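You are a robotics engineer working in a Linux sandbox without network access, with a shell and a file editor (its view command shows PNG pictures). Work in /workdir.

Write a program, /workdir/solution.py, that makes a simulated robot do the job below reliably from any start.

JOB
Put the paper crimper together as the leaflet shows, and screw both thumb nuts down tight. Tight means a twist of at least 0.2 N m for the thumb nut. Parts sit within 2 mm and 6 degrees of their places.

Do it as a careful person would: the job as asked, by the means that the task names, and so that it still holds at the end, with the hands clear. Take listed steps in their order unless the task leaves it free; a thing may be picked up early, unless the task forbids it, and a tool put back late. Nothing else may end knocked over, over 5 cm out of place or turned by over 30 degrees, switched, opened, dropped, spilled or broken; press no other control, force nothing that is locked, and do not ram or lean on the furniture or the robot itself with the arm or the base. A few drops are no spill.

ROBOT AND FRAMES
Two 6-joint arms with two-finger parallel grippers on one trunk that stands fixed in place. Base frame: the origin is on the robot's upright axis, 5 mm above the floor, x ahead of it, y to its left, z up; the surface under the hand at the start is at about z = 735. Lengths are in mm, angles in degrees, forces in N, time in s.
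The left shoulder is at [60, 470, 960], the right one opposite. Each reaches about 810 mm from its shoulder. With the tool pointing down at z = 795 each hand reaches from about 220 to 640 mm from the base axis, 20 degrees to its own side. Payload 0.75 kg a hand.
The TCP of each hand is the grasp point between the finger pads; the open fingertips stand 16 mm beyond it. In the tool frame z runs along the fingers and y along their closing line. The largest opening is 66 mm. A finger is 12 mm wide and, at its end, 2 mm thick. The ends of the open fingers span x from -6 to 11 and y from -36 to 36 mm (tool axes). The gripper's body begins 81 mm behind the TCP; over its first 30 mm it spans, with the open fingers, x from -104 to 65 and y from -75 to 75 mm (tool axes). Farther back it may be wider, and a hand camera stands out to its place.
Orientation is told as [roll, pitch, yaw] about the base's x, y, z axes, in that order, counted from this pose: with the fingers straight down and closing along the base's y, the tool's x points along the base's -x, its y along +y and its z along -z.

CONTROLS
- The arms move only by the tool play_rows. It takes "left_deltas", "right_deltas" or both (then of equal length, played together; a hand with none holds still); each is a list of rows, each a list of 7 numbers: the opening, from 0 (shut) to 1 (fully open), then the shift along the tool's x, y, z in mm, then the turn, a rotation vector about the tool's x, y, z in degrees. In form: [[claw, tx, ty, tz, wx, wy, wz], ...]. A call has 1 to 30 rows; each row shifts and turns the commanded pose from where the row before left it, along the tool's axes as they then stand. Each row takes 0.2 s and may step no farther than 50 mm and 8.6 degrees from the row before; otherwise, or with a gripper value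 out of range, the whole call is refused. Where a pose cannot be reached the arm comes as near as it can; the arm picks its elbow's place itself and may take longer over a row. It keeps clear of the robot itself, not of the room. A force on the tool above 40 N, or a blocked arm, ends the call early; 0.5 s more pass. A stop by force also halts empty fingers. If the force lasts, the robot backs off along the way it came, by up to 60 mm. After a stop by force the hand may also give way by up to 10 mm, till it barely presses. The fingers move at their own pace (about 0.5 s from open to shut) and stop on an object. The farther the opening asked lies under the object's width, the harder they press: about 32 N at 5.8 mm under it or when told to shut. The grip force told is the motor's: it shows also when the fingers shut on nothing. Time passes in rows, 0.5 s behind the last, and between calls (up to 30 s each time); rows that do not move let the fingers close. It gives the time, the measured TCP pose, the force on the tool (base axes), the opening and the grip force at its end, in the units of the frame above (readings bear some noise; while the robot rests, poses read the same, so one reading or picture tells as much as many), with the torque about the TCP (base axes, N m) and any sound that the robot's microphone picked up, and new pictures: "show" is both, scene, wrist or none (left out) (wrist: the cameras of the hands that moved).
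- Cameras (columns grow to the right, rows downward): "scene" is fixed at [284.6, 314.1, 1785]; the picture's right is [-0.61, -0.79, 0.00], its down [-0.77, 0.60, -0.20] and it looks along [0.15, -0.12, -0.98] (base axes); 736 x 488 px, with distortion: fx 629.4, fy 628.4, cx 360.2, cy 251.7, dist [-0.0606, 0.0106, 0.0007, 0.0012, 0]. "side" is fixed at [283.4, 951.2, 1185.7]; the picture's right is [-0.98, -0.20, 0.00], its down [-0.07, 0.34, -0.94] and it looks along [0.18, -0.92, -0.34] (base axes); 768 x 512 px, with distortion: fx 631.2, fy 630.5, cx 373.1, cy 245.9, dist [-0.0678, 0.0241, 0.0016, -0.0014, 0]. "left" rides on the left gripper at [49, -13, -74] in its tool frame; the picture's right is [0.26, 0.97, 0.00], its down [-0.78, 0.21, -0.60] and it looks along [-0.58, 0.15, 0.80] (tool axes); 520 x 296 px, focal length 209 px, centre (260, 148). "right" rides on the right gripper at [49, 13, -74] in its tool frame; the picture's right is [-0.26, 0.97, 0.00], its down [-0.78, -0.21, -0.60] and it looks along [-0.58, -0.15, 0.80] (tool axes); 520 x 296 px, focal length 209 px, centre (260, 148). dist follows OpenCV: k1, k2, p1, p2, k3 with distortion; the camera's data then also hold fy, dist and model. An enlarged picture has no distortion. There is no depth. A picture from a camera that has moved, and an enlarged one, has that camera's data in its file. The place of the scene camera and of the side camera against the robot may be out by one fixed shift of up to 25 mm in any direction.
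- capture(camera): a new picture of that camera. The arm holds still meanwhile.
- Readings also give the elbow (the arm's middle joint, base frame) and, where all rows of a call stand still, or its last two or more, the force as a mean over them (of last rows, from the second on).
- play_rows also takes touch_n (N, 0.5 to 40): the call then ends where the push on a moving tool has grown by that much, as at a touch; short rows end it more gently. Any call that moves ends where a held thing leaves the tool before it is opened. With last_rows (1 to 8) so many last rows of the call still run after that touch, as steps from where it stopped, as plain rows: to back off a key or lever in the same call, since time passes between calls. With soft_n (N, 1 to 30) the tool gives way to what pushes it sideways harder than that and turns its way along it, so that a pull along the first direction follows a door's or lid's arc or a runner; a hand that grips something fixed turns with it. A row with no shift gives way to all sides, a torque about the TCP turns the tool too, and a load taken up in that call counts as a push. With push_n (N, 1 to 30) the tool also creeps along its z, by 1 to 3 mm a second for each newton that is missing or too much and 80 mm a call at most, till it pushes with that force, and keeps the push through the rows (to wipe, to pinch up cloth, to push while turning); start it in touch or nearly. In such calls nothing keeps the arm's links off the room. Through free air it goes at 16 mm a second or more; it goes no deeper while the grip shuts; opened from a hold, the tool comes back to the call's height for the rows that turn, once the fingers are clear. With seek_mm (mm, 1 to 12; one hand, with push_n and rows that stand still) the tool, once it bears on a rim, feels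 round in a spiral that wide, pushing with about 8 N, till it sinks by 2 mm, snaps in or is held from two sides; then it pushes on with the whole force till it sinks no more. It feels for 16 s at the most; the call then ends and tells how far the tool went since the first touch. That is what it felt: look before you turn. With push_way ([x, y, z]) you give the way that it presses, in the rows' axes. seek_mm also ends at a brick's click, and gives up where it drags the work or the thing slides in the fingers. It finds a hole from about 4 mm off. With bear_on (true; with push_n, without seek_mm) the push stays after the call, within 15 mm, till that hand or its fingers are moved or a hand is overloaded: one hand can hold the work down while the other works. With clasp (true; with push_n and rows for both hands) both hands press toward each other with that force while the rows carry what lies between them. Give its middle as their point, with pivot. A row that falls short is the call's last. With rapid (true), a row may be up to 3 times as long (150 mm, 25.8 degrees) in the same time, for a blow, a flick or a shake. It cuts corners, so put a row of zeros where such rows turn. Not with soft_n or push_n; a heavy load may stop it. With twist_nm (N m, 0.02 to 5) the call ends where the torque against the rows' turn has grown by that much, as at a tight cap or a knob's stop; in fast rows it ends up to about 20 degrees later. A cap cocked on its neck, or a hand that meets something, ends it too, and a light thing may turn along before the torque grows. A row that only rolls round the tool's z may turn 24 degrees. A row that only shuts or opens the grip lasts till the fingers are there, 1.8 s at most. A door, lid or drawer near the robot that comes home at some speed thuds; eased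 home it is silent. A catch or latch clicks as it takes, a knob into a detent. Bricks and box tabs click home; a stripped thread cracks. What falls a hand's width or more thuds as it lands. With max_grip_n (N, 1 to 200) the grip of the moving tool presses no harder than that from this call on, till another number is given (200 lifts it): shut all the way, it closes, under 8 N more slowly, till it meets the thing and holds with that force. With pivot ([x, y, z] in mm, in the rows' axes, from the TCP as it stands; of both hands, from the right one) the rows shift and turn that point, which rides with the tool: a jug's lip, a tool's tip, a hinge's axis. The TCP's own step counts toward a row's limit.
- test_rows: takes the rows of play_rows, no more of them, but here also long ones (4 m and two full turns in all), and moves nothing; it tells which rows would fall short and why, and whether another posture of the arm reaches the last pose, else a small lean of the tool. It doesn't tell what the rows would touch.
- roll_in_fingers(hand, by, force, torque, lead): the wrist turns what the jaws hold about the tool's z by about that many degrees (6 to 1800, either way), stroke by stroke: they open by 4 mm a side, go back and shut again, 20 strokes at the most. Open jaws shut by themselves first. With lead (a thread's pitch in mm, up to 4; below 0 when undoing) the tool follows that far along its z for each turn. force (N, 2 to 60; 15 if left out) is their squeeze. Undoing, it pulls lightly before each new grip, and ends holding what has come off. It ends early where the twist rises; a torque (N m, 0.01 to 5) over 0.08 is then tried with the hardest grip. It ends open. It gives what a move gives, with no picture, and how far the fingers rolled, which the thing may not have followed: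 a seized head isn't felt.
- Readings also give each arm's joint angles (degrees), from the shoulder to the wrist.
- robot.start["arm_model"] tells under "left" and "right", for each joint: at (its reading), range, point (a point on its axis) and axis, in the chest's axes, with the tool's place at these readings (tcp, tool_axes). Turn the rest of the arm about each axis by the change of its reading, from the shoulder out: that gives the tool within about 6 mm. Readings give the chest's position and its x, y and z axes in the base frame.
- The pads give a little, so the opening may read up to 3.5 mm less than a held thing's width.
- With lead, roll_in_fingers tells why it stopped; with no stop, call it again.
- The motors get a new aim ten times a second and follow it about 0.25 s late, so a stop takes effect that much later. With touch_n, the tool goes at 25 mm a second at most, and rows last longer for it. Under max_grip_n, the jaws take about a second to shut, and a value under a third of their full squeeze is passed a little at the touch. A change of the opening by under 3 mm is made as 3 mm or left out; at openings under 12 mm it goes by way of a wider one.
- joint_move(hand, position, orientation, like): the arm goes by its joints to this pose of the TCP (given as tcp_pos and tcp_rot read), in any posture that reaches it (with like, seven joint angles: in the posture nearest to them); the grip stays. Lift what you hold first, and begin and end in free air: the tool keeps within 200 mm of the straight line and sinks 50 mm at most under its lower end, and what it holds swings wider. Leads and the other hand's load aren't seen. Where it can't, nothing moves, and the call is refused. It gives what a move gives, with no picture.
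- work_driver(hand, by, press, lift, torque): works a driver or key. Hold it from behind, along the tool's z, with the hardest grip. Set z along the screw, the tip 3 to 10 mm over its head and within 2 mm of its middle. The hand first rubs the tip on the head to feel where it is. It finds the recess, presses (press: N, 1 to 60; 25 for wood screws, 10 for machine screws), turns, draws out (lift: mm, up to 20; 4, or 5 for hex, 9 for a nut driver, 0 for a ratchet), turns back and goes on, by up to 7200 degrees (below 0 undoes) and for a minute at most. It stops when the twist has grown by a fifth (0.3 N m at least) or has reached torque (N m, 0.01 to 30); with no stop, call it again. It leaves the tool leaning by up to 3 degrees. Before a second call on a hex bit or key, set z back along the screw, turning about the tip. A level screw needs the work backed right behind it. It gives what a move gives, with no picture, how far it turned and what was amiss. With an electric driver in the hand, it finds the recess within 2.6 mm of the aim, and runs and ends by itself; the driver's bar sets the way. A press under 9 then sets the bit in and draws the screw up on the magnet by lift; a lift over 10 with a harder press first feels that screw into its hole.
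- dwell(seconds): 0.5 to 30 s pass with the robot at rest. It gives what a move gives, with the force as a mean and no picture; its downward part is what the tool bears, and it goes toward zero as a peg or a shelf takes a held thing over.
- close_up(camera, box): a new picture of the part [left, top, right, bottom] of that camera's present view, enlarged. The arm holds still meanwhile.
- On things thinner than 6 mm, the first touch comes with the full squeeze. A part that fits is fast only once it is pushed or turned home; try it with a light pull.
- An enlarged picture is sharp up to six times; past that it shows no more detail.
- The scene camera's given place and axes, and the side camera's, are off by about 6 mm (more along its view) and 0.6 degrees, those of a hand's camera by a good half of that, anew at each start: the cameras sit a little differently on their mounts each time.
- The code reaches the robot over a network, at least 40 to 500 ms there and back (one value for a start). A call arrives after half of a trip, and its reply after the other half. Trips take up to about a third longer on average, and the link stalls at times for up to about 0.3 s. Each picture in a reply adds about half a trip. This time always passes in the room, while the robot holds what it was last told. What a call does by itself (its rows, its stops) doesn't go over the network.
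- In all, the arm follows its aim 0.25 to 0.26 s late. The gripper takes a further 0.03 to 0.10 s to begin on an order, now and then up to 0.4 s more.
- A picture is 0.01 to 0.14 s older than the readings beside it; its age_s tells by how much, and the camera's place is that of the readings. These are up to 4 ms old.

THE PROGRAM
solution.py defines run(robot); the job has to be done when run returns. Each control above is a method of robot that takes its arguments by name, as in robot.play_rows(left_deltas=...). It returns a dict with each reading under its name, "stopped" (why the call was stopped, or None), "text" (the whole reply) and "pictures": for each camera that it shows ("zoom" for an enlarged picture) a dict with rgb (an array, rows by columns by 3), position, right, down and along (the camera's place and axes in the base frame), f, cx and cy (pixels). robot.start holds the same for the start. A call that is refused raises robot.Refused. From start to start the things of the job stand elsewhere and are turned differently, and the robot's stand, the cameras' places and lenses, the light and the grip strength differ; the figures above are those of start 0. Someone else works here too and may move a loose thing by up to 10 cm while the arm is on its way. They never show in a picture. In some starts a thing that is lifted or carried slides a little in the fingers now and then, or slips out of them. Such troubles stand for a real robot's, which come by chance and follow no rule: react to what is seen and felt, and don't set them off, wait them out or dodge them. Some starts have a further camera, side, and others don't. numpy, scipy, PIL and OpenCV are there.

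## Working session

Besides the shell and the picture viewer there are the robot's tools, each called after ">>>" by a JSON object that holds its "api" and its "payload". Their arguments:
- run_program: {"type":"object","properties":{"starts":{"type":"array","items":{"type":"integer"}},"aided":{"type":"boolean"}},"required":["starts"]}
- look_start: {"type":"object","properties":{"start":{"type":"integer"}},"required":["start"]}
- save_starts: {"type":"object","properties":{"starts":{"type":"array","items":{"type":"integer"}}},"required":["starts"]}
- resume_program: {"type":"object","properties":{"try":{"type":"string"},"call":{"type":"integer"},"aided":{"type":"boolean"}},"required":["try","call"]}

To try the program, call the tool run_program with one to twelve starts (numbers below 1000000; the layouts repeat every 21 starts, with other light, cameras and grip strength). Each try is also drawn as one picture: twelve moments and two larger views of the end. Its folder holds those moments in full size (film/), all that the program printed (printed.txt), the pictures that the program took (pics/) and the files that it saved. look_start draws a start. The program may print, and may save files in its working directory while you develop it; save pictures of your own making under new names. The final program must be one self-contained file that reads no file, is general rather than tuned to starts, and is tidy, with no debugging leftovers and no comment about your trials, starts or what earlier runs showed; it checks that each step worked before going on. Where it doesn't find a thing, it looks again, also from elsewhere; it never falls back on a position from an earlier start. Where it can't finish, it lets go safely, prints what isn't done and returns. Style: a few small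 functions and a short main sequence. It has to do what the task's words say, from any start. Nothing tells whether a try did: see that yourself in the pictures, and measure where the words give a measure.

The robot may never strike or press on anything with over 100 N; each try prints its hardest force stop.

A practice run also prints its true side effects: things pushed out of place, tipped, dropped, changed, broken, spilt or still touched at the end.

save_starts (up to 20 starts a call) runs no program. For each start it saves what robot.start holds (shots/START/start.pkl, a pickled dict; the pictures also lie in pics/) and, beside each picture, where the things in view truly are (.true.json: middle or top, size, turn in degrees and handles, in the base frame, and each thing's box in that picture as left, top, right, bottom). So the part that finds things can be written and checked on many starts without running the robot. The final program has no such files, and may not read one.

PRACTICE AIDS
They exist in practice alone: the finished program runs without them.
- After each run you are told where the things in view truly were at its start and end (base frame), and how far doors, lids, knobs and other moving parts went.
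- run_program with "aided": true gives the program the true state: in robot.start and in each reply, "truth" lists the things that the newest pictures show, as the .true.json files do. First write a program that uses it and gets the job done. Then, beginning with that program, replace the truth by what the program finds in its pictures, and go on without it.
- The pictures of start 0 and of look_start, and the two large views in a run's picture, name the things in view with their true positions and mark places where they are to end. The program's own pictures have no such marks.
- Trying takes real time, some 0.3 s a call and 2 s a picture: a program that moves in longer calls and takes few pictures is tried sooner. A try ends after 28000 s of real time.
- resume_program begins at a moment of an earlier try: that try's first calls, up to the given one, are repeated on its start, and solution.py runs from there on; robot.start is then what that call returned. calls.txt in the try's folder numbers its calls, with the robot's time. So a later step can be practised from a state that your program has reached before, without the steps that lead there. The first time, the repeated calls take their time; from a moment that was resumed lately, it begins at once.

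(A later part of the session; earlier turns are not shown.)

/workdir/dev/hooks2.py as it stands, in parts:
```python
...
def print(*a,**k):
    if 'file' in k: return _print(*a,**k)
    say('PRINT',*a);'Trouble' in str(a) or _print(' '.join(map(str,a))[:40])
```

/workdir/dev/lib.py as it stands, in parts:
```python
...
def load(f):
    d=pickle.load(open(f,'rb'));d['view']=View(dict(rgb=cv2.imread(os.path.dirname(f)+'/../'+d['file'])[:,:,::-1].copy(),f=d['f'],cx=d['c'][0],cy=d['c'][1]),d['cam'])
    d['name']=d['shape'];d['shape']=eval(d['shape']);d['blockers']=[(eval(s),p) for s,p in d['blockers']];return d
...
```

```bash
cd /workdir && cat src/g_cell.py src/h_travel.py
```

```text
# ---------------------------------------------------------------- what stands where

BENCH = np.dstack(np.meshgrid(np.arange(190.0, 780, 2), np.arange(-480.0, 540, 2), indexing="ij"))
LOOSE = [A_DRIVE_ROLLER, AN_UPPER_ROLLER, A_PLATE, A_NUT, A_NUT, A_BLOCK, A_BLOCK]


@dataclass(eq=False)
class Thing:
    kind: Kind
    pose: np.ndarray = None
    seat: np.ndarray = None     # its pose in the frame, once it is put in
    slid_from: tuple = ()


class Cell:
    """The robot and what is known about the things before it."""

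    def __init__(self, robot):
        self.robot, self.table, self.scene = robot, 735.0, Camera(robot, "scene")
        self.arms = self.left, self.right = Arm(robot, "left"), Arm(robot, "right")
        self.things = [Thing(kind) for kind in [A_LEAFLET, A_FRAME, A_BOARD] + LOOSE]
        self.leaflet, self.frame, self.board = self.things[:3]
        self.empty_spots = []

    def loose(self, kind):
        return [thing for thing in self.things if thing.kind is kind and thing.seat is None]

    def missing(self):
        return [thing for thing in self.things if thing.pose is None and thing not in (self.left.load, self.right.load)]

    def lying(self):
        return [thing for thing in self.things if thing.kind in LOOSE and thing.seat is None and thing.pose is not None]

    def misses_at(self, pose):
        """How often a hand's camera has found nothing there."""
        return sum(norm(pose[:2, 3] - spot) < 12 for spot in self.empty_spots)

    def carried_by(self, base):
        """The parts that go along with the frame or the board."""
        fitted = [part for part in self.things if part.seat is not None and base is self.frame]
        return fitted + [part for part in self.lying()
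                         if base.kind.shape.depth(np.r_[(inv(base.pose) @ part.pose)[:2, 3], 4]) > 0]

    def solids(self, *but):
        return [(thing.kind.shape, thing.pose if thing.seat is None else self.frame.pose @ thing.seat)
                for thing in self.things
                if (thing if thing.seat is None else self.frame).pose is not None and thing not in but]

    def blockers(self, arm, thing):
        """What may hide a thing from a hand's camera."""
        near = [(shape, pose) for shape, pose in self.solids(thing, arm.load, self.leaflet, self.board)
                if norm((pose - arm.tool)[:2, 3]) < 200]
        held = [(arm.load.kind.shape, arm.tool @ arm.hold)] if arm.load not in (None, thing) else []
        return arm.camera.fingers + held + near

    def landed(self, thing, pose, way=UP, start=10.0):
        """The pose moved down along a way, from start mm higher, till it rests on something. Rollers tip too."""
        shape, way, rests = thing.kind.shape, way / way[2], []
        under = [(BOARD_AS_SUPPORT if other is BOARD else other, place)
                 for other, place in self.solids(thing, self.leaflet) if thing not in (self.frame, self.board)]
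        for pose in [levelled(pose) @ turn(y=tip) for tip in (0, -4, 4, -8, 8)] if shape.shiny else [pose]:
            height, bottom = start, self.table - lowest(shape, pose)
            while height > bottom and (room := gap([(shape, shift(*height * way) @ pose)], under)) > -1.0:
                height -= max(room, 0.5)
            rests.append(shift(*(height + 1.0 if height > bottom else bottom) * way) @ pose)
        return min(rests, key=lambda rest: rest[2, 3])


def tints(view, level, known):
    """The bench as from straight above: log(red / green) and log(blue / green) against its own colour.

    Known solids and what is seen too aslant are left out. Small spots that outshine the bench count as white.
    """
    points, free = np.insert(BENCH, 2, level, axis=2), np.ones(view.rgb.shape[:2], np.uint8)
    for shape, pose in known:
        cv2.fillConvexPoly(free, cv2.convexHull(view.project(apply(pose, shape.corners)).round().astype(np.int32)), 0)
    rgb, free = (cv2.remap(image, view.project(points).astype(np.float32), None, cv2.INTER_LINEAR)
                 for image in (view.rgb, cv2.erode(free, None)))
    free = (free > 0) & (norm(BENCH - view.pose[:2, 3], axis=2) < 1.25 * (view.pose[2, 3] - level))
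    bench = np.median(rgb[free & (rgb[..., 1] >= np.median(rgb[free, 1]))], axis=0)
    rgb[~free] = bench
    colours = np.log((rgb + 8.0) / (bench + 8.0))
    tint = (colours[..., ::2] - colours[..., 1:2]) * (colours.max(2, keepdims=True) > -1.6)
    tint[((colours > 0.03) & (rgb > 1.12 * cv2.medianBlur(rgb, 31))).all(2)] = WHITE
    return tint


def patches(cell, camera, view, kind):
    """Poses of the patches of a kind's colour and size that no known thing accounts for, likeliest first."""
    length, width, height = kind.patch
    known = camera.fingers + cell.solids(cell.board, None if kind.tint == TEAL else cell.frame)
    tint = tints(view, cell.table + height, known)
    mask = ((tint > kind.tint[::2]) & (tint < kind.tint[1::2])).all(2).astype(np.float32)
    reach = int(np.hypot(length, width) / 4) + 7
    across = 2 * np.dstack(np.mgrid[-reach:reach + 1, -reach:reach + 1])
    yaws, answers = range(-180, 0, 6 if length != width else 180), []
    for yaw in yaws:
        outside = (abs(across @ turn(z=yaw)[:2, :2]) - (length / 2, width / 2)).max(2)
        inner, rim = outside <= 0, (outside > 2) & (outside < 12)
        answers.append(cv2.filter2D(mask, -1, inner / inner.sum() - rim / rim.sum()))
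    answer, turns = np.max(answers, axis=0), np.argmax(answers, axis=0)
    for _ in range(6):
        at = np.unravel_index(answer.argmax(), answer.shape)
        if answer[at] < 0.2:
            return
        yield shift(*BENCH[at], cell.table + height) @ turn(z=yaws[turns[at]])
        answer[norm(BENCH - BENCH[at], axis=2) < 0.4 * (length + width)] = 0


def recognise(cell, camera, thing, patch):
    """Look closely at a patch. Gives the pose that the thing has if it is there, and its score.

    The scene camera is trusted less at a spot each time that a hand's camera has found nothing there.
    """
    kind, way = thing.kind, camera.pose[:3, 3] - patch[:3, 3]
    guesses = [standing(kind.shape, patch @ rest, cell.table) for rest in kind.rests]
    if thing not in (cell.frame, cell.board):
        first = cell.landed(thing, patch @ kind.rests[0], way, 130)
        guesses = [placed(rest, first[:3, 3]) if kind.small else cell.landed(thing, patch @ rest, way, 30)
                   for rest in kind.rests]
    view = camera.look([apply(guess, box(*zip(*kind.shape.bounds))) for guess in guesses], 15)
    pose, score = match(view, kind.shape, guesses, 5 + kind.patch[0] / 10, camera.fingers, (10 + norm(way) / 40, 8))
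    score *= min(1.3 * share_in_view(view, kind.shape, pose, camera.fingers), 1)
    pose = cell.landed(thing, levelled(pose) if angle(pose[:3, 2], UP) < 7 else pose, way, 40)
    return pose, score - 0.07 * cell.misses_at(pose) * (camera is cell.scene)


def search(cell, camera):
    """Look over the bench for the things whose places are not known."""
    view = camera.look(np.insert(BENCH[::20, ::20], 2, cell.table, axis=2), 100)
    if cell.leaflet.pose is None:
        guesses = [shift(BENCH.max() - 100, y, cell.table) @ turn(z=yaw)
                   for y, yaw in product((0, 160, 320), range(-108, -70, 3))]
        cell.leaflet.pose = match(view, LEAFLET, guesses, 90, slack=(10, 1))[0]
    for kind in dict.fromkeys(thing.kind for thing in cell.missing()):
        missing = [thing for thing in cell.missing() if thing.kind is kind]
        finds = [recognise(cell, camera, missing[0], patch) for patch in patches(cell, camera, view, kind)]
        for pose, score in best(finds, len(finds)):
            others = cell.solids(cell.board, cell.leaflet)
            taken = gap([(kind.shape, pose)], others) < -4 or any(norm((pose - at)[:3, 3]) < 12 for _, at in others)
            if missing and score > kind.found and not taken:
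                missing.pop().pose = pose
# ---------------------------------------------------------------- getting about

WRIST_HEIGHT, WRIST_REACH = 385.0, 555.0


def above(cell, arm, pose):
    """The pose lifted to where the hand clears everything in any attitude."""
    wrist = arm.wrist(pose)
    inward = wrist[:2] * min(WRIST_REACH / norm(wrist[:2]) - 1, 0)
    return shift(*inward, max(cell.table + WRIST_HEIGHT - arm.shoulder[2] - wrist[2], 0)) @ pose


def rise(cell, arm):
    high = above(cell, arm, arm.tool)
    if high[2, 3] - arm.tool[2, 3] > 25:
        arm.line(high, pace=20)


def park(cell, *arms):
    for arm in arms:
        place = above(cell, arm, shift(*arm.shoulder + (240, 45 * (arm is cell.left), 0)) @ DOWN)
        if norm((place - arm.tool)[:3, 3]) > 40:
            rise(cell, arm)
            arm.jump(place)


def travel(cell, arm, goal):
    park(cell, cell.right if arm is cell.left else cell.left)
    rise(cell, arm)
    arm.jump(above(cell, arm, goal))
    arm.line(goal, pace=20)


def hand(tool, opening):
    return fingers(tool, opening) + [(HAND_BODY, tool)]


def clearance(cell, solids, *but):
    """How far some solids are from the robot's pedestal, the things and the table, whose height is known best."""
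    over_table = min(lowest(*solid) for solid in solids) - cell.table
    return min(3 * over_table, gap(solids, cell.solids(*but) + [(PEDESTAL, LEVEL)]))


def viewpoints(cell, arm, point, distance):
    """Poses of the open hand from which its camera sees a point between the fingers, the most upright first."""
    sight = arm.camera.mount[:3, 3] + distance * unit(TIP - arm.camera.mount[:3, 3])
    toward = shift(*point) @ turn(z=heading(point - arm.shoulder))
    for lean, roll, yaw in product((0, -15, 15, -30, -45), (0, 15, -15), (0, 30, -30, 60, -60, 90, -90)):
        tool = toward @ turn(roll, lean) @ turn(z=yaw) @ DOWN @ inv(shift(*sight))
        if arm.reaches(tool, above(cell, arm, tool)) and clearance(cell, hand(tool, FULL_OPENING)) > 14:
            yield tool


def sight(cell, arm, thing, guesses, span, in_doubt=False):
    """Measure a thing's pose with a hand's camera, starting from the likeliest guess."""
    shape, blockers = thing.kind.shape, cell.blockers(arm, thing)
    plane = arm.tool @ turn(x=90) if thing is arm.load else LEVEL
    view = arm.camera.look(apply(guesses[0], shape.corners), span + 4)
    pose, score = match(view, shape, guesses[:1], span, blockers, plane=plane)
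    if len(guesses) > 1:
        move, span = (shift(*(pose - guesses[0])[:3, 3]), 8) if score > thing.kind.likely else (LEVEL, span)
        other = match(view, shape, [move @ guess for guess in guesses[1:]], span, blockers, plane=plane)
        pose, score = fullest(view, shape, [(pose, score + 0.02), other], blockers)
    if score < (thing.kind.found if in_doubt else thing.kind.likely):
        raise Trouble(f"the {thing.kind.name} is not where it was expected")
    return pose


# ---------------------------------------------------------------- measuring the robot's own errors

def calibrate_camera(arm):
    """Find how the hand's camera sits from the dark outline of the open fingers."""
    tips = Shape([shape.bodies[0] + pose[:3, 3] for shape, pose in fingers(LEVEL, arm.opening)], 0.5)
    tips.sharp[:] = False
    for depths in (range(-21, 22, 3), [0]):
        view = arm.camera.look(apply(arm.tool, box([0], (-45, 45), (0, 16))), 8)
        grey = view.rgb.mean(2)
        dark, light = np.percentile(grey, (2, 70))
        view.rgb = np.dstack([255 * np.clip((grey - dark) / (light - dark), 0.25, 0.7)] * 3)
        guesses = [slide(view, tips, shift(*depth * view.pose[:3, 2]) @ arm.tool, 14, plane=view.pose)[0]
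                   for depth in depths]
        pose, score = best(fit(view, tips, guess, reaches=(30, 20, 12, 8, 5, 3, 2, 2), slack=(8, 0.4))
                           for guess in [arm.tool] + guesses)[0]
        if score < 0.65:
            raise Trouble(f"the {arm.name} camera does not make out its fingers")
        arm.camera.mount = inv(pose) @ view.pose


def sightings(cell, arm, thing, count):
    """Measure a thing from unlike postures. Gives the joint readings, each with the thing's pose in the tool."""
    middle = apply(thing.pose, np.mean(thing.kind.shape.bounds, axis=0))
    poses = [tool for distance in (220, 270) for tool in viewpoints(cell, arm, middle, distance)
             if tool[2, 3] > cell.table + 165]
    postures, used, found = [arm.joints_for(tool) * (2, 1, 1, 1, 1, 0.4) for tool in poses], [], []
    while len(found) < count and len(used) < min(2 * count, len(poses)):
        k = np.argmax([min((norm(q - other) for other in used), default=0) for q in postures])
        used.append(postures[k])
        travel(cell, arm, poses[k])
        view = arm.camera.look(apply(thing.pose, thing.kind.shape.corners), 35)
        guesses = [thing.pose @ turn(z=yaw) for yaw in (0, -4, 4)]
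        pose, _ = match(view, thing.kind.shape, guesses, 50, arm.camera.fingers, slack=(30, 10))
        pose, score = fit(view, thing.kind.shape, pose, arm.camera.fingers, slack=(30, 10))
        if score > 0.55:
            found.append((arm, arm.joints, thing, inv(arm.tool) @ pose))
    if len(found) < 2:
        raise Trouble(f"the {arm.name} camera does not make out the {thing.kind.name}")
    return found


def calibrate_arms(cell, marks):
    """Find the joints' errors and the table's height from views of two level things, and with them their poses."""
    seen = (sightings(cell, cell.right, marks[1], 5) + sightings(cell, cell.left, marks[1], 3)
            + sightings(cell, cell.left, marks[0], 4))
    rough = {mark: levelled(mark.pose) for mark in marks}
    spread = np.r_[np.tile([1, 1, 1, 2.5, 2.5, 1.5, 0.4, 0.4], 2), [100] * 8]

    def adopt(x):
        cell.left.errors, cell.right.errors = x[:8], x[8:16]
        return {mark: rough[mark] @ shift(*move[:3]) @ turn(z=move[3])
                for mark, move in zip(marks, x[16:].reshape(2, 4))}

    def misfit(x):
        poses = adopt(x)
        return np.concatenate([to_step(inv(arm.pose_at(q)) @ poses[mark] @ inv(held)) * (1, 1, 1, 5, 5, 5)
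                               for arm, q, mark, held in seen] + [x / spread])

    result = least_squares(misfit, np.zeros(24), loss="soft_l1", f_scale=2)
    if np.percentile(abs(result.fun), 90) > 5:
        adopt(np.zeros(24))
        raise Trouble("the views do not agree")
    for mark, pose in adopt(result.x).items():
        mark.pose = pose
    cell.table = cell.frame.pose[2, 3]


def calibrate_scene(cell, marks):
    """Find the scene camera's place from its view of things that the hands have measured."""
    eye, corners, seen = cell.scene.mount, box((-55, 55), (-27, 27), [0]), []
    for mark in marks:
        view = cell.scene.look(apply(mark.pose, mark.kind.shape.corners), 55)
        pose, score = match(view, mark.kind.shape, [mark.pose], 55, slack=(35, 2))
        if score < mark.kind.likely:
            raise Trouble(f"the scene camera does not make out the {mark.kind.name}")
        seen.append(apply(inv(eye) @ pose, corners))

    def misfit(x):
        due = np.array([apply(inv(eye @ from_step(x)) @ mark.pose, corners) for mark in marks])
        return np.r_[1000 * (unit(seen) - unit(due)).ravel(), (seen - due)[..., 2].ravel() / 15,
                     x / np.repeat([15, 0.6], 3)]

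    cell.scene.mount = eye @ from_step(least_squares(misfit, np.zeros(6)).x)
```

```bash
cd /workdir && cat src/i_plan.py src/j_handling.py
```

```text
# ---------------------------------------------------------------- choosing a grip

STANDOFF, SPARE = 40.0, 11.0
MOST_LEAN = 56.0
LEANING = np.array([DOWN @ turn(y=lean) for lean in range(-50, 51, 5)])


@dataclass
class Move:
    cost: float
    arm: Arm = None
    grip: Grip = None
    target: np.ndarray = None   # where the thing goes: on the table or, if final, in the frame
    final: bool = False


def effort(cell, arm, tool):
    """The cost of an awkward posture; infinite out of reach."""
    lean, ready = angle(-tool[:3, 2], UP), tool @ shift(z=-STANDOFF)
    if lean > MOST_LEAN or not arm.reaches(tool, ready, above(cell, arm, ready), above(cell, arm, tool), tool):
        return np.inf
    q = arm.joints_for(tool)
    return (lean / 20) ** 2 + (q[5] / 120) ** 2 + max(25 - q[4], 0) / 5 + (max(75 - q[2], 0) / 16) ** 2


def crowding(room, wanted=6.0):
    """The cost of a tight spot; infinite where there is no room."""
    return max(wanted - room, 0) ** 2 / 2 if room > 1.0 else np.inf


def tightness(cell, pose, grip, *but):
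    """The cost of what is in the hand's way as it takes or leaves a thing."""
    tool, room = pose @ inv(grip.hold), np.inf
    ready = tool @ shift(z=-STANDOFF)
    for on_way in (tool, between(tool, ready, 0.4), ready, shift(z=25) @ tool, shift(z=60) @ tool):
        if room > 1:
            room = min(room, clearance(cell, hand(on_way, grip.width + SPARE), *but))
    return crowding(room)


def fouling(shape, grip):
    """The cost of a grip in which the thing itself is in the open hand's way."""
    return crowding(gap(hand(LEVEL, grip.width + SPARE + 4), [(shape, grip.hold)]))


def cheapest(moves, extra_cost, count=1):
    """The cheapest moves once an extra cost, slow to work out, is added."""
    kept = []
    for move in sorted(moves, key=lambda move: move.cost):
        if move.cost == np.inf or len(kept) == count and move.cost >= kept[-1].cost - 0.5:
            break
        move.cost += extra_cost(move)
        kept = sorted(kept + [move] * int(move.cost < np.inf), key=lambda move: move.cost)[:count]
    return kept


def pickups(cell, part, pose, arms, grips, count):
    moves = [Move(grip.cost + effort(cell, arm, pose @ inv(grip.hold)), arm, grip)
             for arm, grip in product(arms, grips)]
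    return cheapest(moves, lambda move: max(fouling(part.kind.shape, move.grip),
                                            tightness(cell, pose, move.grip, part)), count)


def direct_moves(cell, part, pose, seat):
    """The best way, if there is one, for the left hand to take a part straight to its place."""
    def tool(move, height):
        return cell.frame.pose @ shift(z=height) @ move.target @ inv(move.grip.hold)

    picks = pickups(cell, part, pose, [cell.left], [grip for grip in part.kind.grips if grip.final], 12)
    moves = [Move(pick.cost, pick.arm, pick.grip, seat @ twin, True) for twin, pick in product(part.kind.twins, picks)]
    for move in moves:
        move.cost += effort(cell, move.arm, tool(move, 0))
    return cheapest(moves, lambda move: crowding(clearance(cell, hand(tool(move, 7), move.grip.width + 6), part), 4))


def free_spots(cell, part, arm):
    """Roomy spots on the table within easy reach of an arm and of the left one."""
    scored = []
    for x, y in product(range(270, 420, 25), range(-130, 340, 30)):
        pose = standing(part.kind.shape, shift(x, y) @ turn(z=-90), cell.table)
        room = gap([(part.kind.shape, pose)], cell.solids(part) + [(PEDESTAL, shift(x=45))], 45)
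        scored.append((pose[:3, 3], room - sum(each.beyond(pose[:3, 3], 520) ** 2 / 120 for each in (arm, cell.left))))
    return [spot for spot, _ in best(scored, 5)]


def overhang(part, attitude, grip):
    """How far the hand reaches under a held part, with a little to spare."""
    hand_bottom = min(lowest(*solid) for solid in hand(attitude @ inv(grip.hold), 0))
    return max(lowest(part.kind.shape, attitude) + 1.5 - hand_bottom, 0)


def attitudes(part, grip, ups):
    """How a held part can meet the table with one of some directions in it about up, each with its cost."""
    parts = LEANING @ grip.hold
    off = np.degrees(np.arccos(np.clip((parts[:, 2, :3] @ np.transpose(ups)).max(1), -1, 1)))
    return [(parts[k], off[k] / 2 + 16 * (1 + LEANING[k, 2, 2]))
            for k in np.flatnonzero(off < (11 if part.kind.small else 2))
            if overhang(part, parts[k], grip) < (1.5 if part.kind.small else 4)]


def put_downs(cell, part, arm, grip, choices):
    """The best places on the table for a held part, in one of some attitudes; one for each way it may face."""
    def extra_cost(move):
        room = gap([(part.kind.shape, move.target)], cell.solids(part))
        return crowding(room - 6, 9) + tightness(cell, move.target, grip, part)

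    spots, moves = free_spots(cell, part, arm), []
    choices = [(attitude, cell.table + overhang(part, attitude, grip), cost) for attitude, cost in choices]
    for yaw in range(0, 360, 30):
        targets = [(standing(part.kind.shape, placed(turn(z=yaw) @ attitude, spot), level), cost)
                   for (attitude, level, cost), spot in product(choices, spots)]
        moves += cheapest([Move(cost + effort(cell, arm, target @ inv(grip.hold)) / 2, arm, grip, target)
                           for target, cost in targets], extra_cost)
    return sorted(moves, key=lambda move: move.cost)


def staged_moves(cell, part, pose, grips, ups):
    """Ways to lay a part within the left hand's reach with one of some directions in it up, the best first."""
    choices = {}
    for grip in grips:
        if ways := attitudes(part, grip, ups):
            choices[replace(grip, cost=grip.cost + min(cost for _, cost in ways))] = ways
    for pick in pickups(cell, part, pose, cell.arms, choices, 4):
        for move in put_downs(cell, part, pick.arm, pick.grip, choices[pick.grip]):
            yield replace(move, cost=move.cost + pick.cost)


def plan(cell, part, seat):
    """The next move for a part: into its place, else upright onto the table, else onto its side, else elsewhere."""
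    kind, upright = part.kind, [twin[2, :3] for twin in part.kind.twins]

    def direct(pose):
        return direct_moves(cell, part, pose, seat)

    def righting(pose):
        return staged_moves(cell, part, pose, kind.grips, upright)

    def tipping(pose):
        return staged_moves(cell, part, pose, kind.grips, kind.sides)

    def shifting(pose):
        return staged_moves(cell, part, pose, rough_grips(kind.shape, pose), [pose[2, :3]])

    for move in direct(part.pose):
        return move
    pairs = [(righting, direct), (tipping, righting), (shifting, righting), (tipping, shifting), (shifting, tipping)]
    for first, second in pairs if kind.small else pairs[:1]:
        ways = ((move, -move.cost - after.cost) for move in first(part.pose)
                for after in islice(second(move.target), 1))
        for move, _ in best(islice(ways, 2 if first is righting else 8)):
            return move
    raise Trouble(f"no hand can take the {kind.name}")


def way_to_let_go(cell, arm):
    """The move that lays what a hand holds most flatly on the table, however it is held."""
    parts = [placed(part, np.zeros(3)) for part in LEANING @ arm.hold]
    choices = [(part, -3 * lowest(arm.load.kind.shape, part)) for part in parts]
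    for move in put_downs(cell, arm.load, arm, Grip(arm.hold, arm.opening + 4, 0, False), choices):
        return move
    raise Trouble(f"there is no room to put the {arm.load.kind.name} down")


def slides(cell, thing, way):
    """The best move, if there is one, that slides the frame or the board by a shift."""
    ends, load = (thing.pose, way @ thing.pose), cell.carried_by(thing)

    def extra_cost(move):
        return max(fouling(thing.kind.shape, move.grip), tightness(cell, ends[0], move.grip, thing),
                   tightness(cell, ends[1], move.grip, thing, *load))

    moves = [Move(grip.cost + sum(effort(cell, arm, pose @ inv(grip.hold)) for pose in ends) / 2, arm, grip, ends[1])
             for arm, grip in product(cell.arms, thing.kind.grips)]
    return cheapest(moves, extra_cost)


def frame_awkwardness(cell, pose):
    """The cost of a frame that is far from the left arm or in the way to a part, and of pulling it along the pads."""
    across, along = abs((inv(cell.frame.pose) @ pose)[:2, 3])
    cost = cell.left.beyond(apply(pose, (*STUDS[0], 0)), 535) / 5 + max(along - across / 2, 0) / 8
    for part in set(cell.lying()) - set(cell.carried_by(cell.frame)):
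        place = part.pose[:2, 3]
        cost += (25 - gap([(FRAME, pose)], [(part.kind.shape, part.pose)], 25)) / 2
        if part.kind.small:
            cost += max(140 - norm(place + 70 * unit(cell.left.shoulder[:2] - place) - pose[:2, 3]), 0) / 5
    return cost


def board_awkwardness(cell, pose):
    """The cost of a board whose load is hard to reach. The plate is held best if it need not change hands."""
    cost = 0
    for part in cell.carried_by(cell.board):
        if not part.kind.small:
            arms, reach = ([cell.left], 655) if part.kind is A_PLATE else (cell.arms, 672)
            place = (pose @ inv(cell.board.pose) @ part.pose)[:3, 3]
            cost += min(arm.beyond(place, reach) for arm in arms) ** 2 / 70
    return cost


def handiest_way(cell, thing, awkwardness):
    """The shift by which the frame or the board is best slid; None if it is best left alone."""
    shape, start = thing.kind.shape, thing.pose
    around = [solid for solid in cell.solids() if gap([(shape, start)], [solid]) > 3] + [(PEDESTAL, LEVEL)]

    def hindrance(move):
        if not slides(cell, thing, move.target):
            return np.inf
        path = [(shape, between(LEVEL, move.target, share) @ start) for share in np.linspace(0.2, 1, 6)]
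        room = gap(path, around, 40)
        return max(gap([(shape, start)], around, 40) - room, 0) / 6 + 8 * (room < 2)

    moves = [Move(awkwardness(cell, start))]
    for length, bearing in product(range(30, 250, 15), range(90, 271, 15)):
        way = shift(*length * turn(z=bearing)[:3, 0])
        moves.append(Move(4 + length / 50 + awkwardness(cell, way @ start), target=way))
    return cheapest(moves, lambda move: 0 if move.target is None else hindrance(move))[0].target
# ---------------------------------------------------------------- taking and placing things

def examine(cell, thing):
    """Measure how a loose thing lies with a hand's camera, from elsewhere after each miss. Gives that arm."""
    kind, middle = thing.kind, apply(thing.pose, np.mean(thing.kind.shape.bounds, axis=0))
    distance, rank = max(170, 70 + kind.patch[0]), 1 + cell.misses_at(thing.pose)
    views = [((arm, tool), -tool[2, 2] + 0.15 * (arm is cell.left)) for arm in cell.arms
             for tool in list(islice(viewpoints(cell, arm, middle, distance), rank))[-1:]]
    if not views:
        raise Trouble(f"the {kind.name} is out of reach")
    (arm, tool), _ = best(views)[0]
    travel(cell, arm, tool)
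    others = kind.rests if kind.small else [turn(z=yaw) @ thing.pose for yaw in (-8, -4, 4, 8)]
    guesses = [placed(attitude, thing.pose[:3, 3]) for attitude in [thing.pose] + others]
    cell.empty_spots.append(thing.pose[:2, 3])
    thing.pose = sight(cell, arm, thing, guesses, 20, in_doubt=True)
    cell.empty_spots.pop()
    if kind.small:      # it cannot lie sunk in what bears it
        thing.pose = shift(z=np.clip((cell.landed(thing, thing.pose) - thing.pose)[2, 3], 0, 4)) @ thing.pose
    return arm


def check_hold(cell, arm, span=2):
    """Measure how the part sits in the fingers, in which it may have slid or tipped."""
    guesses = [arm.tool @ shift(*TIP) @ turn(y=tip) @ shift(*-TIP) @ arm.hold for tip in (0, -10, 10, -22, 22)]
    arm.hold = inv(arm.tool) @ sight(cell, arm, arm.load, guesses, span)


def settle(arm, goal, within):
    """Bring the tool to a goal, as closely as its joints allow."""
    arm.line(goal, pace=8)
    for _ in range(5):
        if norm((goal - arm.tool)[:3, 3] * (1, 1, 0.8)) > within:
            arm.come_again(goal)


def take_hold(cell, thing, move):
    """Close the fingers on a thing, looking at it again on the way. Gives its pose in the tool."""
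    arm, grip = move.arm, move.grip
    travel(cell, arm, thing.pose @ inv(grip.hold) @ shift(z=-STANDOFF))
    if thing is not cell.board:
        thing.pose = sight(cell, arm, thing, [thing.pose], 10)
    arm.grip(grip.width + SPARE)
    settle(arm, thing.pose @ inv(grip.hold) @ shift(z=-STANDOFF / 2), 2.5)
    if thing is not cell.board:
        thing.pose = sight(cell, arm, thing, [thing.pose], 3)
    settle(arm, thing.pose @ inv(grip.hold), 1.3)
    arm.grip(0)
    if not min(grip.width - 5, 0.6 * grip.width) < arm.opening < grip.width + 3:
        raise Trouble(f"the fingers missed the {thing.kind.name}")
    miss = to_step(inv(arm.tool) @ thing.pose @ inv(grip.hold))
    return from_step(miss * (1, 0, 1, 0, 1, 0)) @ grip.hold


def pick(cell, part, move):
    arm = move.arm
    arm.hold, arm.load, part.pose = take_hold(cell, part, move), part, None
    arm.line(shift(z=50) @ arm.tool, pace=8)


def release(arm):
    if arm.load:
        arm.load.pose, arm.load = arm.tool @ arm.hold, None
    arm.grip(arm.opening + 9)
    arm.line(arm.tool @ shift(z=-STANDOFF / 2), pace=8)
    arm.grip(FULL_OPENING)


def set_down(cell, part, move):
    arm = move.arm
    travel(cell, arm, shift(z=25) @ move.target @ inv(arm.hold))
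    with suppress(Trouble):
        check_hold(cell, arm, 5)
    arm.line(shift(z=-1) @ move.target @ inv(arm.hold), pace=4)
    release(arm)
    part.pose = cell.landed(part, part.pose)


def drag(cell, thing, way):
    """Slide the frame or the board over the table by one of its posts."""
    examine(cell, thing)
    for move in slides(cell, thing, way):
        take_hold(cell, thing, move)
        move.arm.line(move.target @ inv(move.grip.hold), pace=4)
        thing.pose = move.target
        return release(move.arm)
    raise Trouble(f"no hand can slide the {thing.kind.name}")
```

```bash
cd /workdir && cat src/k_assembly.py src/z_main.py src/f_kinds.py
```

```text
# ---------------------------------------------------------------- putting parts in

# Toward the shoulder and across. The arm gives way outward when it presses down, so it aims a little short.
AIMS = [(0.6, 0), (1.4, 0), (0.8, 0.8), (0.8, -0.8), (2.1, 0), (-0.2, 0)]


def sight_frame(cell, arm):
    cell.frame.pose = sight(cell, arm, cell.frame, [cell.frame.pose], 12)


def peek_at_frame(cell, arm, over):
    """The plate hides the frame, so look at it from beside the pose over it."""
    def edges_in_view(tool):
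        view = View(arm.camera.plain, tool @ arm.camera.mount)
        return share_in_view(view, FRAME, cell.frame.pose, fingers(tool, arm.opening) + [(PLATE, tool @ arm.hold)])

    tools = [shift(*aside) @ over for aside in ring(55, 0, sides=12)]
    tool, _ = best((tool, edges_in_view(tool) * arm.reaches(over, tool)) for tool in tools)[0]
    arm.line(tool)
    sight_frame(cell, arm)
    arm.line(over)


def insert(cell, part, move):
    """Line the held part up over its place and lower it in. Where it catches, lift it and aim a little aside."""
    arm, frame, entry = move.arm, cell.frame, part.kind.entry
    bottom = THREAD if part.kind is A_NUT else 2
    inward = turn(z=heading(arm.shoulder - frame.pose[:3, 3]))[:2, :2]

    def tool(height, aim=(0, 0)):
        return shift(*inward @ aim) @ frame.pose @ shift(z=height) @ move.target @ inv(arm.hold)

    def held():
        return shift(*-move.target[:3, 3]) @ inv(frame.pose) @ arm.tool @ arm.hold

    def lowered(aim):
        heights = [*np.arange(entry - 5, bottom + 3, -8), bottom]
        for height, goal in [(height, tool(height, aim)) for height in heights]:
            arm.line(goal, pace=3)
            if height > entry - 20:
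                check_hold(cell, arm)
            if held()[2, 3] > min(height + 7, entry - 2) or angle(held()[:3, 0], move.target[:3, 0]) > 7:
                break
        return held()[2, 3] < min(bottom + 5, entry - 3)

    check_hold(cell, arm, 5)
    travel(cell, arm, tool(entry + 22))
    for aim in AIMS:
        check_hold(cell, arm, 5)
        arm.line(tool(entry + 12))
        if part.kind is A_PLATE:
            peek_at_frame(cell, arm, tool(entry + 12))
        else:
            sight_frame(cell, arm)
        check_hold(cell, arm)
        settle(arm, tool(entry + 2, aim), 0.8)
        if lowered(aim):
            return
        arm.line(shift(z=entry + 12 - held()[2, 3]) @ arm.tool, pace=5)
    raise Trouble(f"the {part.kind.name} does not go in")


def check_seat(cell, arm, part, seat):
    """Count a part as fitted if it is seen in its place; a nut, anywhere on its thread."""
    thread = THREAD * (part.kind is A_NUT)
    part.pose = sight(cell, arm, part, [cell.frame.pose @ shift(z=thread / 2) @ seat], 5, in_doubt=True)
    off = shift(*-seat[:3, 3]) @ inv(cell.frame.pose) @ part.pose @ inv(placed(seat, np.zeros(3)))
    if norm(off[:2, 3]) > 3.5 or off[2, 3] > thread + 2.5 or angle(off[:3, 2], UP) > 6:
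        raise Trouble(f"the {part.kind.name} does not sit in its place")
    part.seat = seat
    if part.kind is A_PLATE:
        cell.frame.kind = A_CLOSED_FRAME
        cell.things.remove(part)
    return part


# ---------------------------------------------------------------- screwing a nut down

NUT_IN_PADS = TIP - 5 * UP
SNUG, TIGHT, AMPLE = 0.18, 0.27, 0.36       # N m at the wrist, whose own friction takes up to 0.06


def swivel(arm, start, begin, end):
    """Turn the tool clockwise about the nut in its pads, from one angle past a pose to another."""
    angles = np.linspace(begin, end, int(abs(end - begin) / 7) + 2)[1:]
    arm.follow([start @ shift(*NUT_IN_PADS) @ turn(z=each) @ shift(*-NUT_IN_PADS) for each in angles])


def stroke(arm, step, most, enough, count):
    """Turn the nut step by step till the twist is enough, then open and turn back.

    Gives the hardest twist that was felt, as a mean over count steps.
    """
    start, readings, twist, turned = arm.tool, [], 0.0, 0
    while turned < most and twist < enough:
        swivel(arm, start, turned, turned + step)
        turned += step
        readings.append(arm.twist)
        twist = max(twist, sum(readings[-count:]) / count)
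    arm.grip(40)
    swivel(arm, start, turned, 0)
    return twist


def wound_back(arm, nut):
    """The pose from which a stroke begins."""
    tool = placed(DOWN, nut.pose[:3, 3])
    return tool @ turn(z=-160 - arm.joints_for(tool)[5]) @ shift(*-NUT_IN_PADS)


def grip_nut(cell, arm, nut):
    """Close the fingers with the nut in the middle of the pads, lest it roll out of them."""
    for _ in range(5):
        nut.pose = sight(cell, arm, nut, [nut.pose], 5)
        if norm((wound_back(arm, nut) - arm.tool)[:3, 3] * (1, 1, 0.6)) < 1:
            break
        arm.come_again(wound_back(arm, nut))
    arm.grip(0)
    if arm.opening < 21:
        raise Trouble("the fingers missed the thumb nut")


def screw_down(cell, nut):
    """Run a nut down in long strokes till it is snug, then tighten it till two short, slow ones have felt it tight."""
    arm, twist, felt_tight = cell.left, 0.0, 0
    travel(cell, arm, shift(z=20) @ wound_back(arm, nut))
    nut.pose = sight(cell, arm, nut, [nut.pose], 10)
    arm.grip(40)
    for _ in range(16):
        grip_nut(cell, arm, nut)
        if twist < SNUG:
            twist = stroke(arm, 20, 320, SNUG, 1)
        else:
            twist = stroke(arm, 3, 48, AMPLE, 3)
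            felt_tight += twist >= TIGHT
        if felt_tight == 2:
            break
    else:
        raise Trouble("the thumb nut does not get tight")
    release(arm)
    sight_frame(cell, arm)
    if (inv(cell.frame.pose @ nut.seat) @ sight(cell, arm, nut, [nut.pose], 5))[2, 3] > 0.6 * THREAD:
        raise Trouble("the thumb nut is tight, but not down on the plate")
    print(f"A thumb nut is down, with {twist:.2f} N m at the wrist.")
# ---------------------------------------------------------------- the job

TRIES = 8


def survey(cell):
    """Find all loose things afresh."""
    park(cell, *cell.arms)
    for thing in cell.things:
        if thing.seat is None:
            thing.pose = None
    search(cell, cell.scene)
    look_around(cell, cell.frame, cell.board)
    if cell.frame.pose is None:
        raise Trouble("the frame is not to be seen")


def look_around(cell, *wanted):
    """Search the bench with the hands' cameras while any of some things is missing."""
    for x, y in product((310, 440, 570, 680), (170, 0, 340, -170, -340)):
        arm = cell.left if y > 0 else cell.right
        if any(thing.pose is None for thing in wanted):
            for tool in islice(viewpoints(cell, arm, np.array([x, y, cell.table]), 330), 1):
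                travel(cell, arm, tool)
                search(cell, arm.camera)


def nearest(cell, kind, place):
    look_around(cell, *cell.loose(kind))
    if not (found := [part for part in cell.loose(kind) if part.pose is not None]):
        raise Trouble(f"no {kind.name} is to be seen")
    return min(found, key=lambda part: norm((part.pose - place)[:3, 3]))


def get_ready(cell):
    park(cell, cell.right, cell.left)
    for arm in cell.arms:
        calibrate_camera(arm)
    survey(cell)
    marks = [cell.frame, nearest(cell, A_PLATE, LEVEL)]
    calibrate_arms(cell, marks)
    park(cell, *cell.arms)
    calibrate_scene(cell, marks)
    survey(cell)


def draw_near(cell):
    """Slide the frame and the board to where the arms can work on them, a few times at the most."""
    for thing, awkwardness in ((cell.frame, frame_awkwardness), (cell.board, board_awkwardness)):
        if thing.pose is not None and len(thing.slid_from) < 4:
            if (way := handiest_way(cell, thing, awkwardness)) is not None:
                thing.slid_from += (thing.pose,)
                drag(cell, thing, way)
                survey(cell)


def fit_part(cell, kind, seat):
    """Put a part in its place, by way of the table if it has to change hands or be turned over."""
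    for part in cell.loose(kind):
        if part.pose is None or norm((part.pose - cell.frame.pose @ seat)[:2, 3]) < 25:
            with suppress(Trouble):
                return check_seat(cell, examine(cell, cell.frame), part, seat)
    draw_near(cell)
    part = nearest(cell, kind, cell.frame.pose @ seat)
    for _ in range(7):
        examine(cell, part)
        move = plan(cell, part, seat)
        pick(cell, part, move)
        if move.final:
            insert(cell, part, move)
            release(move.arm)
            return check_seat(cell, move.arm, part, move.target)
        set_down(cell, part, move)
    raise Trouble(f"the {kind.name} cannot be brought into a good grip")


def fasten(cell, seat):
    """Put a nut on a stud and screw it down. One that an earlier attempt has left there is checked afresh."""
    for part in cell.things:
        if part.seat is not None and np.allclose(part.seat[:3, 3], seat[:3, 3]):
            part.seat = part.pose = None
    screw_down(cell, fit_part(cell, A_NUT, seat))


def tidy_up(cell):
    board = cell.board
    if board.slid_from and board.pose is not None:
        back = (board.slid_from[0] - board.pose)[:2, 3]
        if norm(back) > 35:
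            drag(cell, board, shift(*back - 15 * unit(back)))


def recover(cell):
    """After a mishap, get the hands clear and empty, and see where everything is now."""
    for arm in cell.arms:
        if arm.opening < 7:
            arm.load = None
        if arm.claw < 1 and not arm.load:
            release(arm)
    survey(cell)
    for arm in cell.arms:
        if arm.load:
            set_down(cell, arm.load, way_to_let_go(cell, arm))


def persist(cell, step, *details):
    """Whether a step worked within a few tries."""
    for again in range(TRIES):
        try:
            if again:
                recover(cell)
            step(cell, *details)
            return True
        except Trouble as trouble:
            print("Trouble:", trouble)
    return False


JOB = {
    "find the parts": (get_ready,),
    "fit the drive roller": (fit_part, A_DRIVE_ROLLER, shift(z=47)),
    "fit the upper roller": (fit_part, AN_UPPER_ROLLER, shift(z=77)),
    "fit the first bearing block": (fit_part, A_BLOCK, shift(40, 0, 90)),
    "fit the second bearing block": (fit_part, A_BLOCK, shift(-40, 0, 90)),
    "fit the top plate": (fit_part, A_PLATE, shift(z=102)),
    "screw the first thumb nut down": (fasten, shift(*STUDS[0], 114)),
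    "screw the second thumb nut down": (fasten, shift(*STUDS[1], 114)),
    "put the parts board back": (tidy_up,),
}


def run(robot):
    cell, to_do = Cell(robot), list(JOB)
    while to_do and persist(cell, *JOB[to_do[0]]):
        to_do.pop(0)
    with suppress(Trouble):
        recover(cell)
    print("Not done: " + ", ".join(to_do) if to_do else "The crimper is assembled and both thumb nuts are tight.")
# ---------------------------------------------------------------- how things look, lie and are held

@dataclass(eq=False)
class Grip:
    hold: np.ndarray        # the part's pose in the tool
    width: float
    cost: float
    final: bool             # good enough to put the part in its place with


@dataclass(eq=False)
class Kind:
    name: str
    shape: Shape
    tint: tuple             # least and most of log(red / green) and log(blue / green), against the bench
    patch: tuple            # length, width and height above the table of what shows that tint from above
    rests: list             # the ways it may lie, from the middle of that patch
    grips: list = ()
    twins: list = ()        # turns that leave it fit for its place
    entry: float = 0.0      # its height above its place where it may first catch on the frame
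    sides: list = ()        # directions in it that may point up half way through turning it over
    likely: float = 0.45    # the score of a fit that will do where it is expected
    found: float = 0.56     # and the one that tells it from all else of its colour and size

    @property
    def small(self):
        return np.ptp(self.shape.corners) < 30


def holding(attitude, lean, depth, point=(0, 0, 0), x=TIP[0]):
    """The hold with a point of the part depth mm behind the fingertips, the tool leaning about its closing line."""
    return shift(x, 0, TIP[2] - depth) @ turn(y=lean) @ DOWN @ attitude @ inv(shift(*point))


def roller_grips(middle):
    return [Grip(holding(turn(z=end) @ turn(x=spin), lean, 7, (middle, 0, 0), 1), 30, 0, lean == 0 and end == 0)
            for end, spin, lean in product((0, 180), range(-40, 41, 5), range(-45, 46, 5))]


def block_grips():
    across = [Grip(holding(turn(z=side), lean, depth, (0, y, 2.5)), 20, cost, abs(lean) <= 20 and y == 0)
              for side, lean, (depth, y, cost)
              in product((-90, 90), range(-180, 180, 5), ((2, 0, 0), (0, 0, 1), (2, -7, 6), (2, 7, 6)))]
    return across + [Grip(holding(turn(x=side), lean, 2), 16, 2, False)
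                     for side, lean in product((-90, 90), range(-180, 180, 5))]


def plate_grips():
    return [Grip(holding(turn(z=end), lean, depth), 54, cost, -15 <= lean <= 35)
            for end, lean, (depth, cost) in product((0, 180), range(-45, 46, 5), ((12, 0), (7, 2), (3, 4), (1.5, 10)))]


def nut_grips():
    return [Grip(holding(turn(z=yaw), lean, depth + 3.5 * (lean == 0), (0, 0, 3)), 26, cost, lean == 0)
            for yaw, lean, (depth, cost) in product(range(0, 360, 15), range(-180, 180, 5), ((3, 0), (1, 8)))]


def post_grips(width, yaw, *points):
    """Grips by which the frame or the board can be slid over the table, at points in their order of preference."""
    return [Grip(holding(turn(z=yaw + side), lean, 0, point), width, 8 * rank, False)
            for (rank, point), side, lean in product(enumerate(points), (0, 180), range(-45, 46, 5))]


def rough_grips(shape, pose):
    """Grips of a small part as it lies, from all sides; deep ones are best."""
    def width(way):
        return np.ptp(apply(way, shape.corners)[:, 1])

    narrowest = min(spun([placed(pose, np.zeros(3))], 1, 180), key=width)
    return [Grip(holding(way, lean, depth), width(way), cost + (width(way) - width(narrowest)) / 2, False)
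            for way, lean, (depth, cost)
            in product(spun([narrowest], 15), range(-50, 51, 5), ((5, 0), (2, 15), (0, 30)))]


def spun(attitudes, step, end=360):
    return [turn(z=yaw) @ attitude for attitude in attitudes for yaw in range(0, end, step)]


TEAL, WHITE = (-3, -0.2, -0.3, 0.5), (0.1, 0.0)
ROLLS = [turn(x=spin) for spin in range(-60, 61, 5)]
A_LEAFLET = Kind("leaflet", LEAFLET, (), (), [])
A_FRAME = Kind("frame", FRAME, TEAL, (160, 110, 25), [LEVEL],
               post_grips(12, 90, (-40, 0, 36), (-40, 16, 60), (-40, -16, 60)), found=0.38)
A_CLOSED_FRAME = replace(A_FRAME, shape=CLOSED_FRAME)
A_BOARD = Kind("parts board", BOARD, (0.19, 0.6, -0.37, -0.08), (270, 220, 8), [LEVEL],
               post_grips(30, 0, (-30, -6, 20), (-110, -6, 20)) + post_grips(36, 0, (-40, -72, 13)))
A_DRIVE_ROLLER = Kind("drive roller", DRIVE_ROLLER, (0.7, 4, -0.6, 0.6), (18, 40, 35), spun([shift(x=-62.6)], 10),
                      roller_grips(5), ROLLS, POST_TOP - 47 + 6, likely=0.3, found=0.34)
AN_UPPER_ROLLER = Kind("upper roller", UPPER_ROLLER, (0.05, 0.3, -0.03, 0.3), (60, 29, 32), spun([turn(z=-8)], 4, 17),
                       roller_grips(0), spun(ROLLS, 180), POST_TOP - 77 + 6, likely=0.3, found=0.34)
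A_PLATE = Kind("top plate", PLATE, TEAL, (110, 54, 25), [LEVEL], plate_grips(), spun([LEVEL], 180), 20)
A_BLOCK = Kind("bearing block", BLOCK, (0.05, 0.19, -0.075, 0.05), (20, 20, 16),
               spun([LEVEL, turn(x=180)], 15, 180) + spun([turn(x=90), turn(y=90), turn(x=28), turn(y=28)], 15),
               block_grips(), spun([LEVEL], 180), 16, [(0, 1, 0), (0, -1, 0)])
A_NUT = Kind("thumb nut", NUT, (0.1, 0.75, -3, -0.38), (22, 22, 16),
             [LEVEL, turn(y=180)] + spun([turn(y=25), turn(y=54), turn(y=90), turn(y=155)], 24),
             nut_grips(), spun([LEVEL], 15), 12, ring(1, 0))
```

>>> {"api": "save_starts", "payload": {"starts": [163,200,201,202,203,204,205,206,207,208,210,211,212,213,214,215,216,217,218,219]}}

```text
shots/163: start.pkl, pics/000_scene.true.json, pics/000_right.true.json, pics/000_left.true.json, pics/000_side.true.json
shots/200: start.pkl, pics/000_scene.true.json, pics/000_right.true.json, pics/000_left.true.json, pics/000_side.true.json
shots/201: start.pkl, pics/000_scene.true.json, pics/000_right.true.json, pics/000_left.true.json, pics/000_side.true.json
shots/202: start.pkl, pics/000_scene.true.json, pics/000_right.true.json, pics/000_left.true.json, pics/000_side.true.json
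shots/203: start.pkl, pics/000_scene.true.json, pics/000_right.true.json, pics/000_left.true.json, pics/000_side.true.json
shots/204: start.pkl, pics/000_scene.true.json, pics/000_right.true.json, pics/000_left.true.json, pics/000_side.true.json
shots/205: start.pkl, pics/000_scene.true.json, pics/000_right.true.json, pics/000_left.true.json, pics/000_side.true.json
shots/206: start.pkl, pics/000_scene.true.json, pics/000_right.true.json, pics/000_left.true.json, pics/000_side.true.json
shots/207: start.pkl, pics/000_scene.true.json, pics/000_right.true.json, pics/000_left.true.json, pics/000_side.true.json
shots/208: start.pkl, pics/000_scene.true.json, pics/000_right.true.json, pics/000_left.true.json, pics/000_side.true.json
shots/210: start.pkl, pics/000_scene.true.json, pics/000_right.true.json, pics/000_left.true.json, pics/000_side.true.json
shots/211: start.pkl, pics/000_scene.true.json, pics/000_right.true.json, pics/000_left.true.json, pics/000_side.true.json
shots/212: start.pkl, pics/000_scene.true.json, pics/000_right.true.json, pics/000_left.true.json, pics/000_side.true.json
shots/213: start.pkl, pics/000_scene.true.json, pics/000_right.true.json, pics/000_left.true.json, pics/000_side.true.json
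shots/214: start.pkl, pics/000_scene.true.json, pics/000_right.true.json, pics/000_left.true.json, pics/000_side.true.json
shots/215: start.pkl, pics/000_scene.true.json, pics/000_right.true.json, pics/000_left.true.json, pics/000_side.true.json
shots/216: start.pkl, pics/000_scene.true.json, pics/000_right.true.json, pics/000_left.true.json, pics/000_side.true.json
shots/217: start.pkl, pics/000_scene.true.json, pics/000_right.true.json, pics/000_left.true.json, pics/000_side.true.json
shots/218: start.pkl, pics/000_scene.true.json, pics/000_right.true.json, pics/000_left.true.json, pics/000_side.true.json
shots/219: start.pkl, pics/000_scene.true.json, pics/000_right.true.json, pics/000_left.true.json, pics/000_side.true.json
```

```bash
cd /workdir && cat dev/lay.py; python - <<'E'
import json
print(json.dumps(json.load(open('shots/163/pics/000_scene.true.json')))[:1500])
E
```

```text
from col import *
for s in range(20):
    T=truth(s);o=f'{s:2d} '
    for n,k in(('crimper frame','F'),('crimper parts board','Bd'),('drive roller','D'),('upper roller','U'),('top plate','P'),('bearing block','b'),('thumb nut','n'),('crimper leaflet','L')):
        for t in T:
            if t['name']==n: o+=f"{k}({t['centre'][0]:.0f},{t['centre'][1]:.0f}"+(f",{t['yaw']:.0f}" if k in('F','Bd','L') else '')+(f" t{t['tilt']}" if k in'bn' and t['tilt'] else '')+') '
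    print(o)
{"time_s": 0.0, "things": [{"name": "crimper frame", "centre": [427.0, 239.0, 790.0], "size": [160.0, 110.0, 118.0], "yaw": -41.0, "tilt": 0, "foot_top_z": [731.0, 849.0], "box": [258, 163, 333, 222]}, {"name": "drive roller", "centre": [621.0, 170.0, 763.0], "size": [42.0, 42.0, 121.0], "yaw": 129.0, "tilt": 90, "foot_top_z": [742.0, 784.0], "box": [356, 152, 412, 173]}, {"name": "upper roller", "centre": [566.0, 133.0, 763.0], "size": [29.0, 29.0, 100.0], "yaw": -47.0, "tilt": 90, "foot_top_z": [749.0, 778.0], "box": [352, 178, 400, 195]}, {"name": "bearing block", "centre": [802.0, 16.0, 739.0], "size": [20.0, 22.0, 16.0], "yaw": -179.0, "tilt": 0, "foot_top_z": [731.0, 747.0], "box": [481, 157, 496, 171]}, {"name": "bearing block", "centre": [449.0, -105.0, 739.0], "size": [20.0, 22.0, 16.0], "yaw": -165.0, "tilt": 0, "foot_top_z": [731.0, 747.0], "box": [406, 297, 421, 312]}, {"name": "top plate", "centre": [520.0, 83.0, 755.0], "size": [110.0, 54.0, 8.0], "yaw": -47.0, "tilt": 0, "foot_top_z": [751.0, 759.0], "box": [351, 203, 384, 220]}, {"name": "thumb nut", "centre": [302.0, 14.0, 739.0], "size": [26.0, 26.0, 16.0], "yaw": 73.0, "tilt": 0, "foot_top_z": [731.0, 747.0], "box": [311, 302, 323, 315]}, {"name": "thumb nut", "centre": [643.0, -86.0, 742.0], "size": [26.0, 26.0, 16.0], "yaw": 53.0, "tilt": 57, "foot_top_z": [725.0, 760.0], "box": [468, 232, 478, 245]}, {"name": "crimper parts board", "centre": [618.0, 86.0, 751.0], "size": [270.0, 220.0, 39.0], "yaw": -47.
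```

```bash
cd /workdir && cat > dev/stand.py <<'E'
import json,sys,numpy as np,os
def T(s):
    out={}
    for c in ('scene','side','left','right'):
        p=f'/workdir/shots/{s}/pics/000_{c}.true.json'
        if os.path.exists(p):
            for t in json.load(open(p))['things']: out[(t['name'],tuple(t['centre']))]=t
    return list(out.values())
if __name__=='__main__':
  for s in eval(sys.argv[1]):
    if not os.path.exists(f'/workdir/shots/{s}'): continue
    A,B=T(s),T(s%21)
    g=lambda X,n:[t for t in X if t['name']==n]
    a,b=g(A,'crimper frame')[0],g(B,'crimper frame')[0]
    far=max(min(np.hypot(t['centre'][0]-60,t['centre'][1]-y) for y in(470,-470)) for t in A if t['name'] in('bearing block','thumb nut'))
    print(s,s%21,'dF',np.subtract(a['centre'],b['centre']),'dyaw',a['yaw']-b['yaw'],'far',round(far),len(A))
E
python dev/stand.py '[163,*range(200,220)]'
```

```text
163 16 dF [-103.  124.  -11.] dyaw 45.0 far 870 9
200 11 dF [0. 0. 0.] dyaw 0.0 far 607 9
201 12 dF [0. 0. 2.] dyaw 0.0 far 690 9
202 13 dF [  0.   0. -13.] dyaw 0.0 far 631 9
203 14 dF [ 0.  0. -3.] dyaw 0.0 far 708 9
204 15 dF [ 0.  0. 11.] dyaw 0.0 far 675 9
205 16 dF [0. 0. 2.] dyaw 0.0 far 600 9
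206 17 dF [0. 0. 6.] dyaw 0.0 far 657 9
207 18 dF [  0.  -1. -12.] dyaw 0.0 far 605 10
208 19 dF [0. 0. 7.] dyaw 0.0 far 658 9
210 0 dF [ 0.  0. -3.] dyaw 0.0 far 575 10
211 1 dF [  0.   0. -14.] dyaw 0.0 far 480 9
212 2 dF [0. 0. 9.] dyaw 0.0 far 544 9
213 3 dF [ 0.  0. -9.] dyaw 0.0 far 677 9
214 4 dF [50. 51.  5.] dyaw 0.0 far 562 9
215 5 dF [0. 1. 6.] dyaw 0.0 far 616 9
216 6 dF [  0.   0. -17.] dyaw 0.0 far 681 9
217 7 dF [0. 0. 5.] dyaw 0.0 far 636 10
218 8 dF [0. 0. 6.] dyaw 0.0 far 692 9
219 9 dF [ 0.  0. 10.] dyaw 0.0 far 717 9
```

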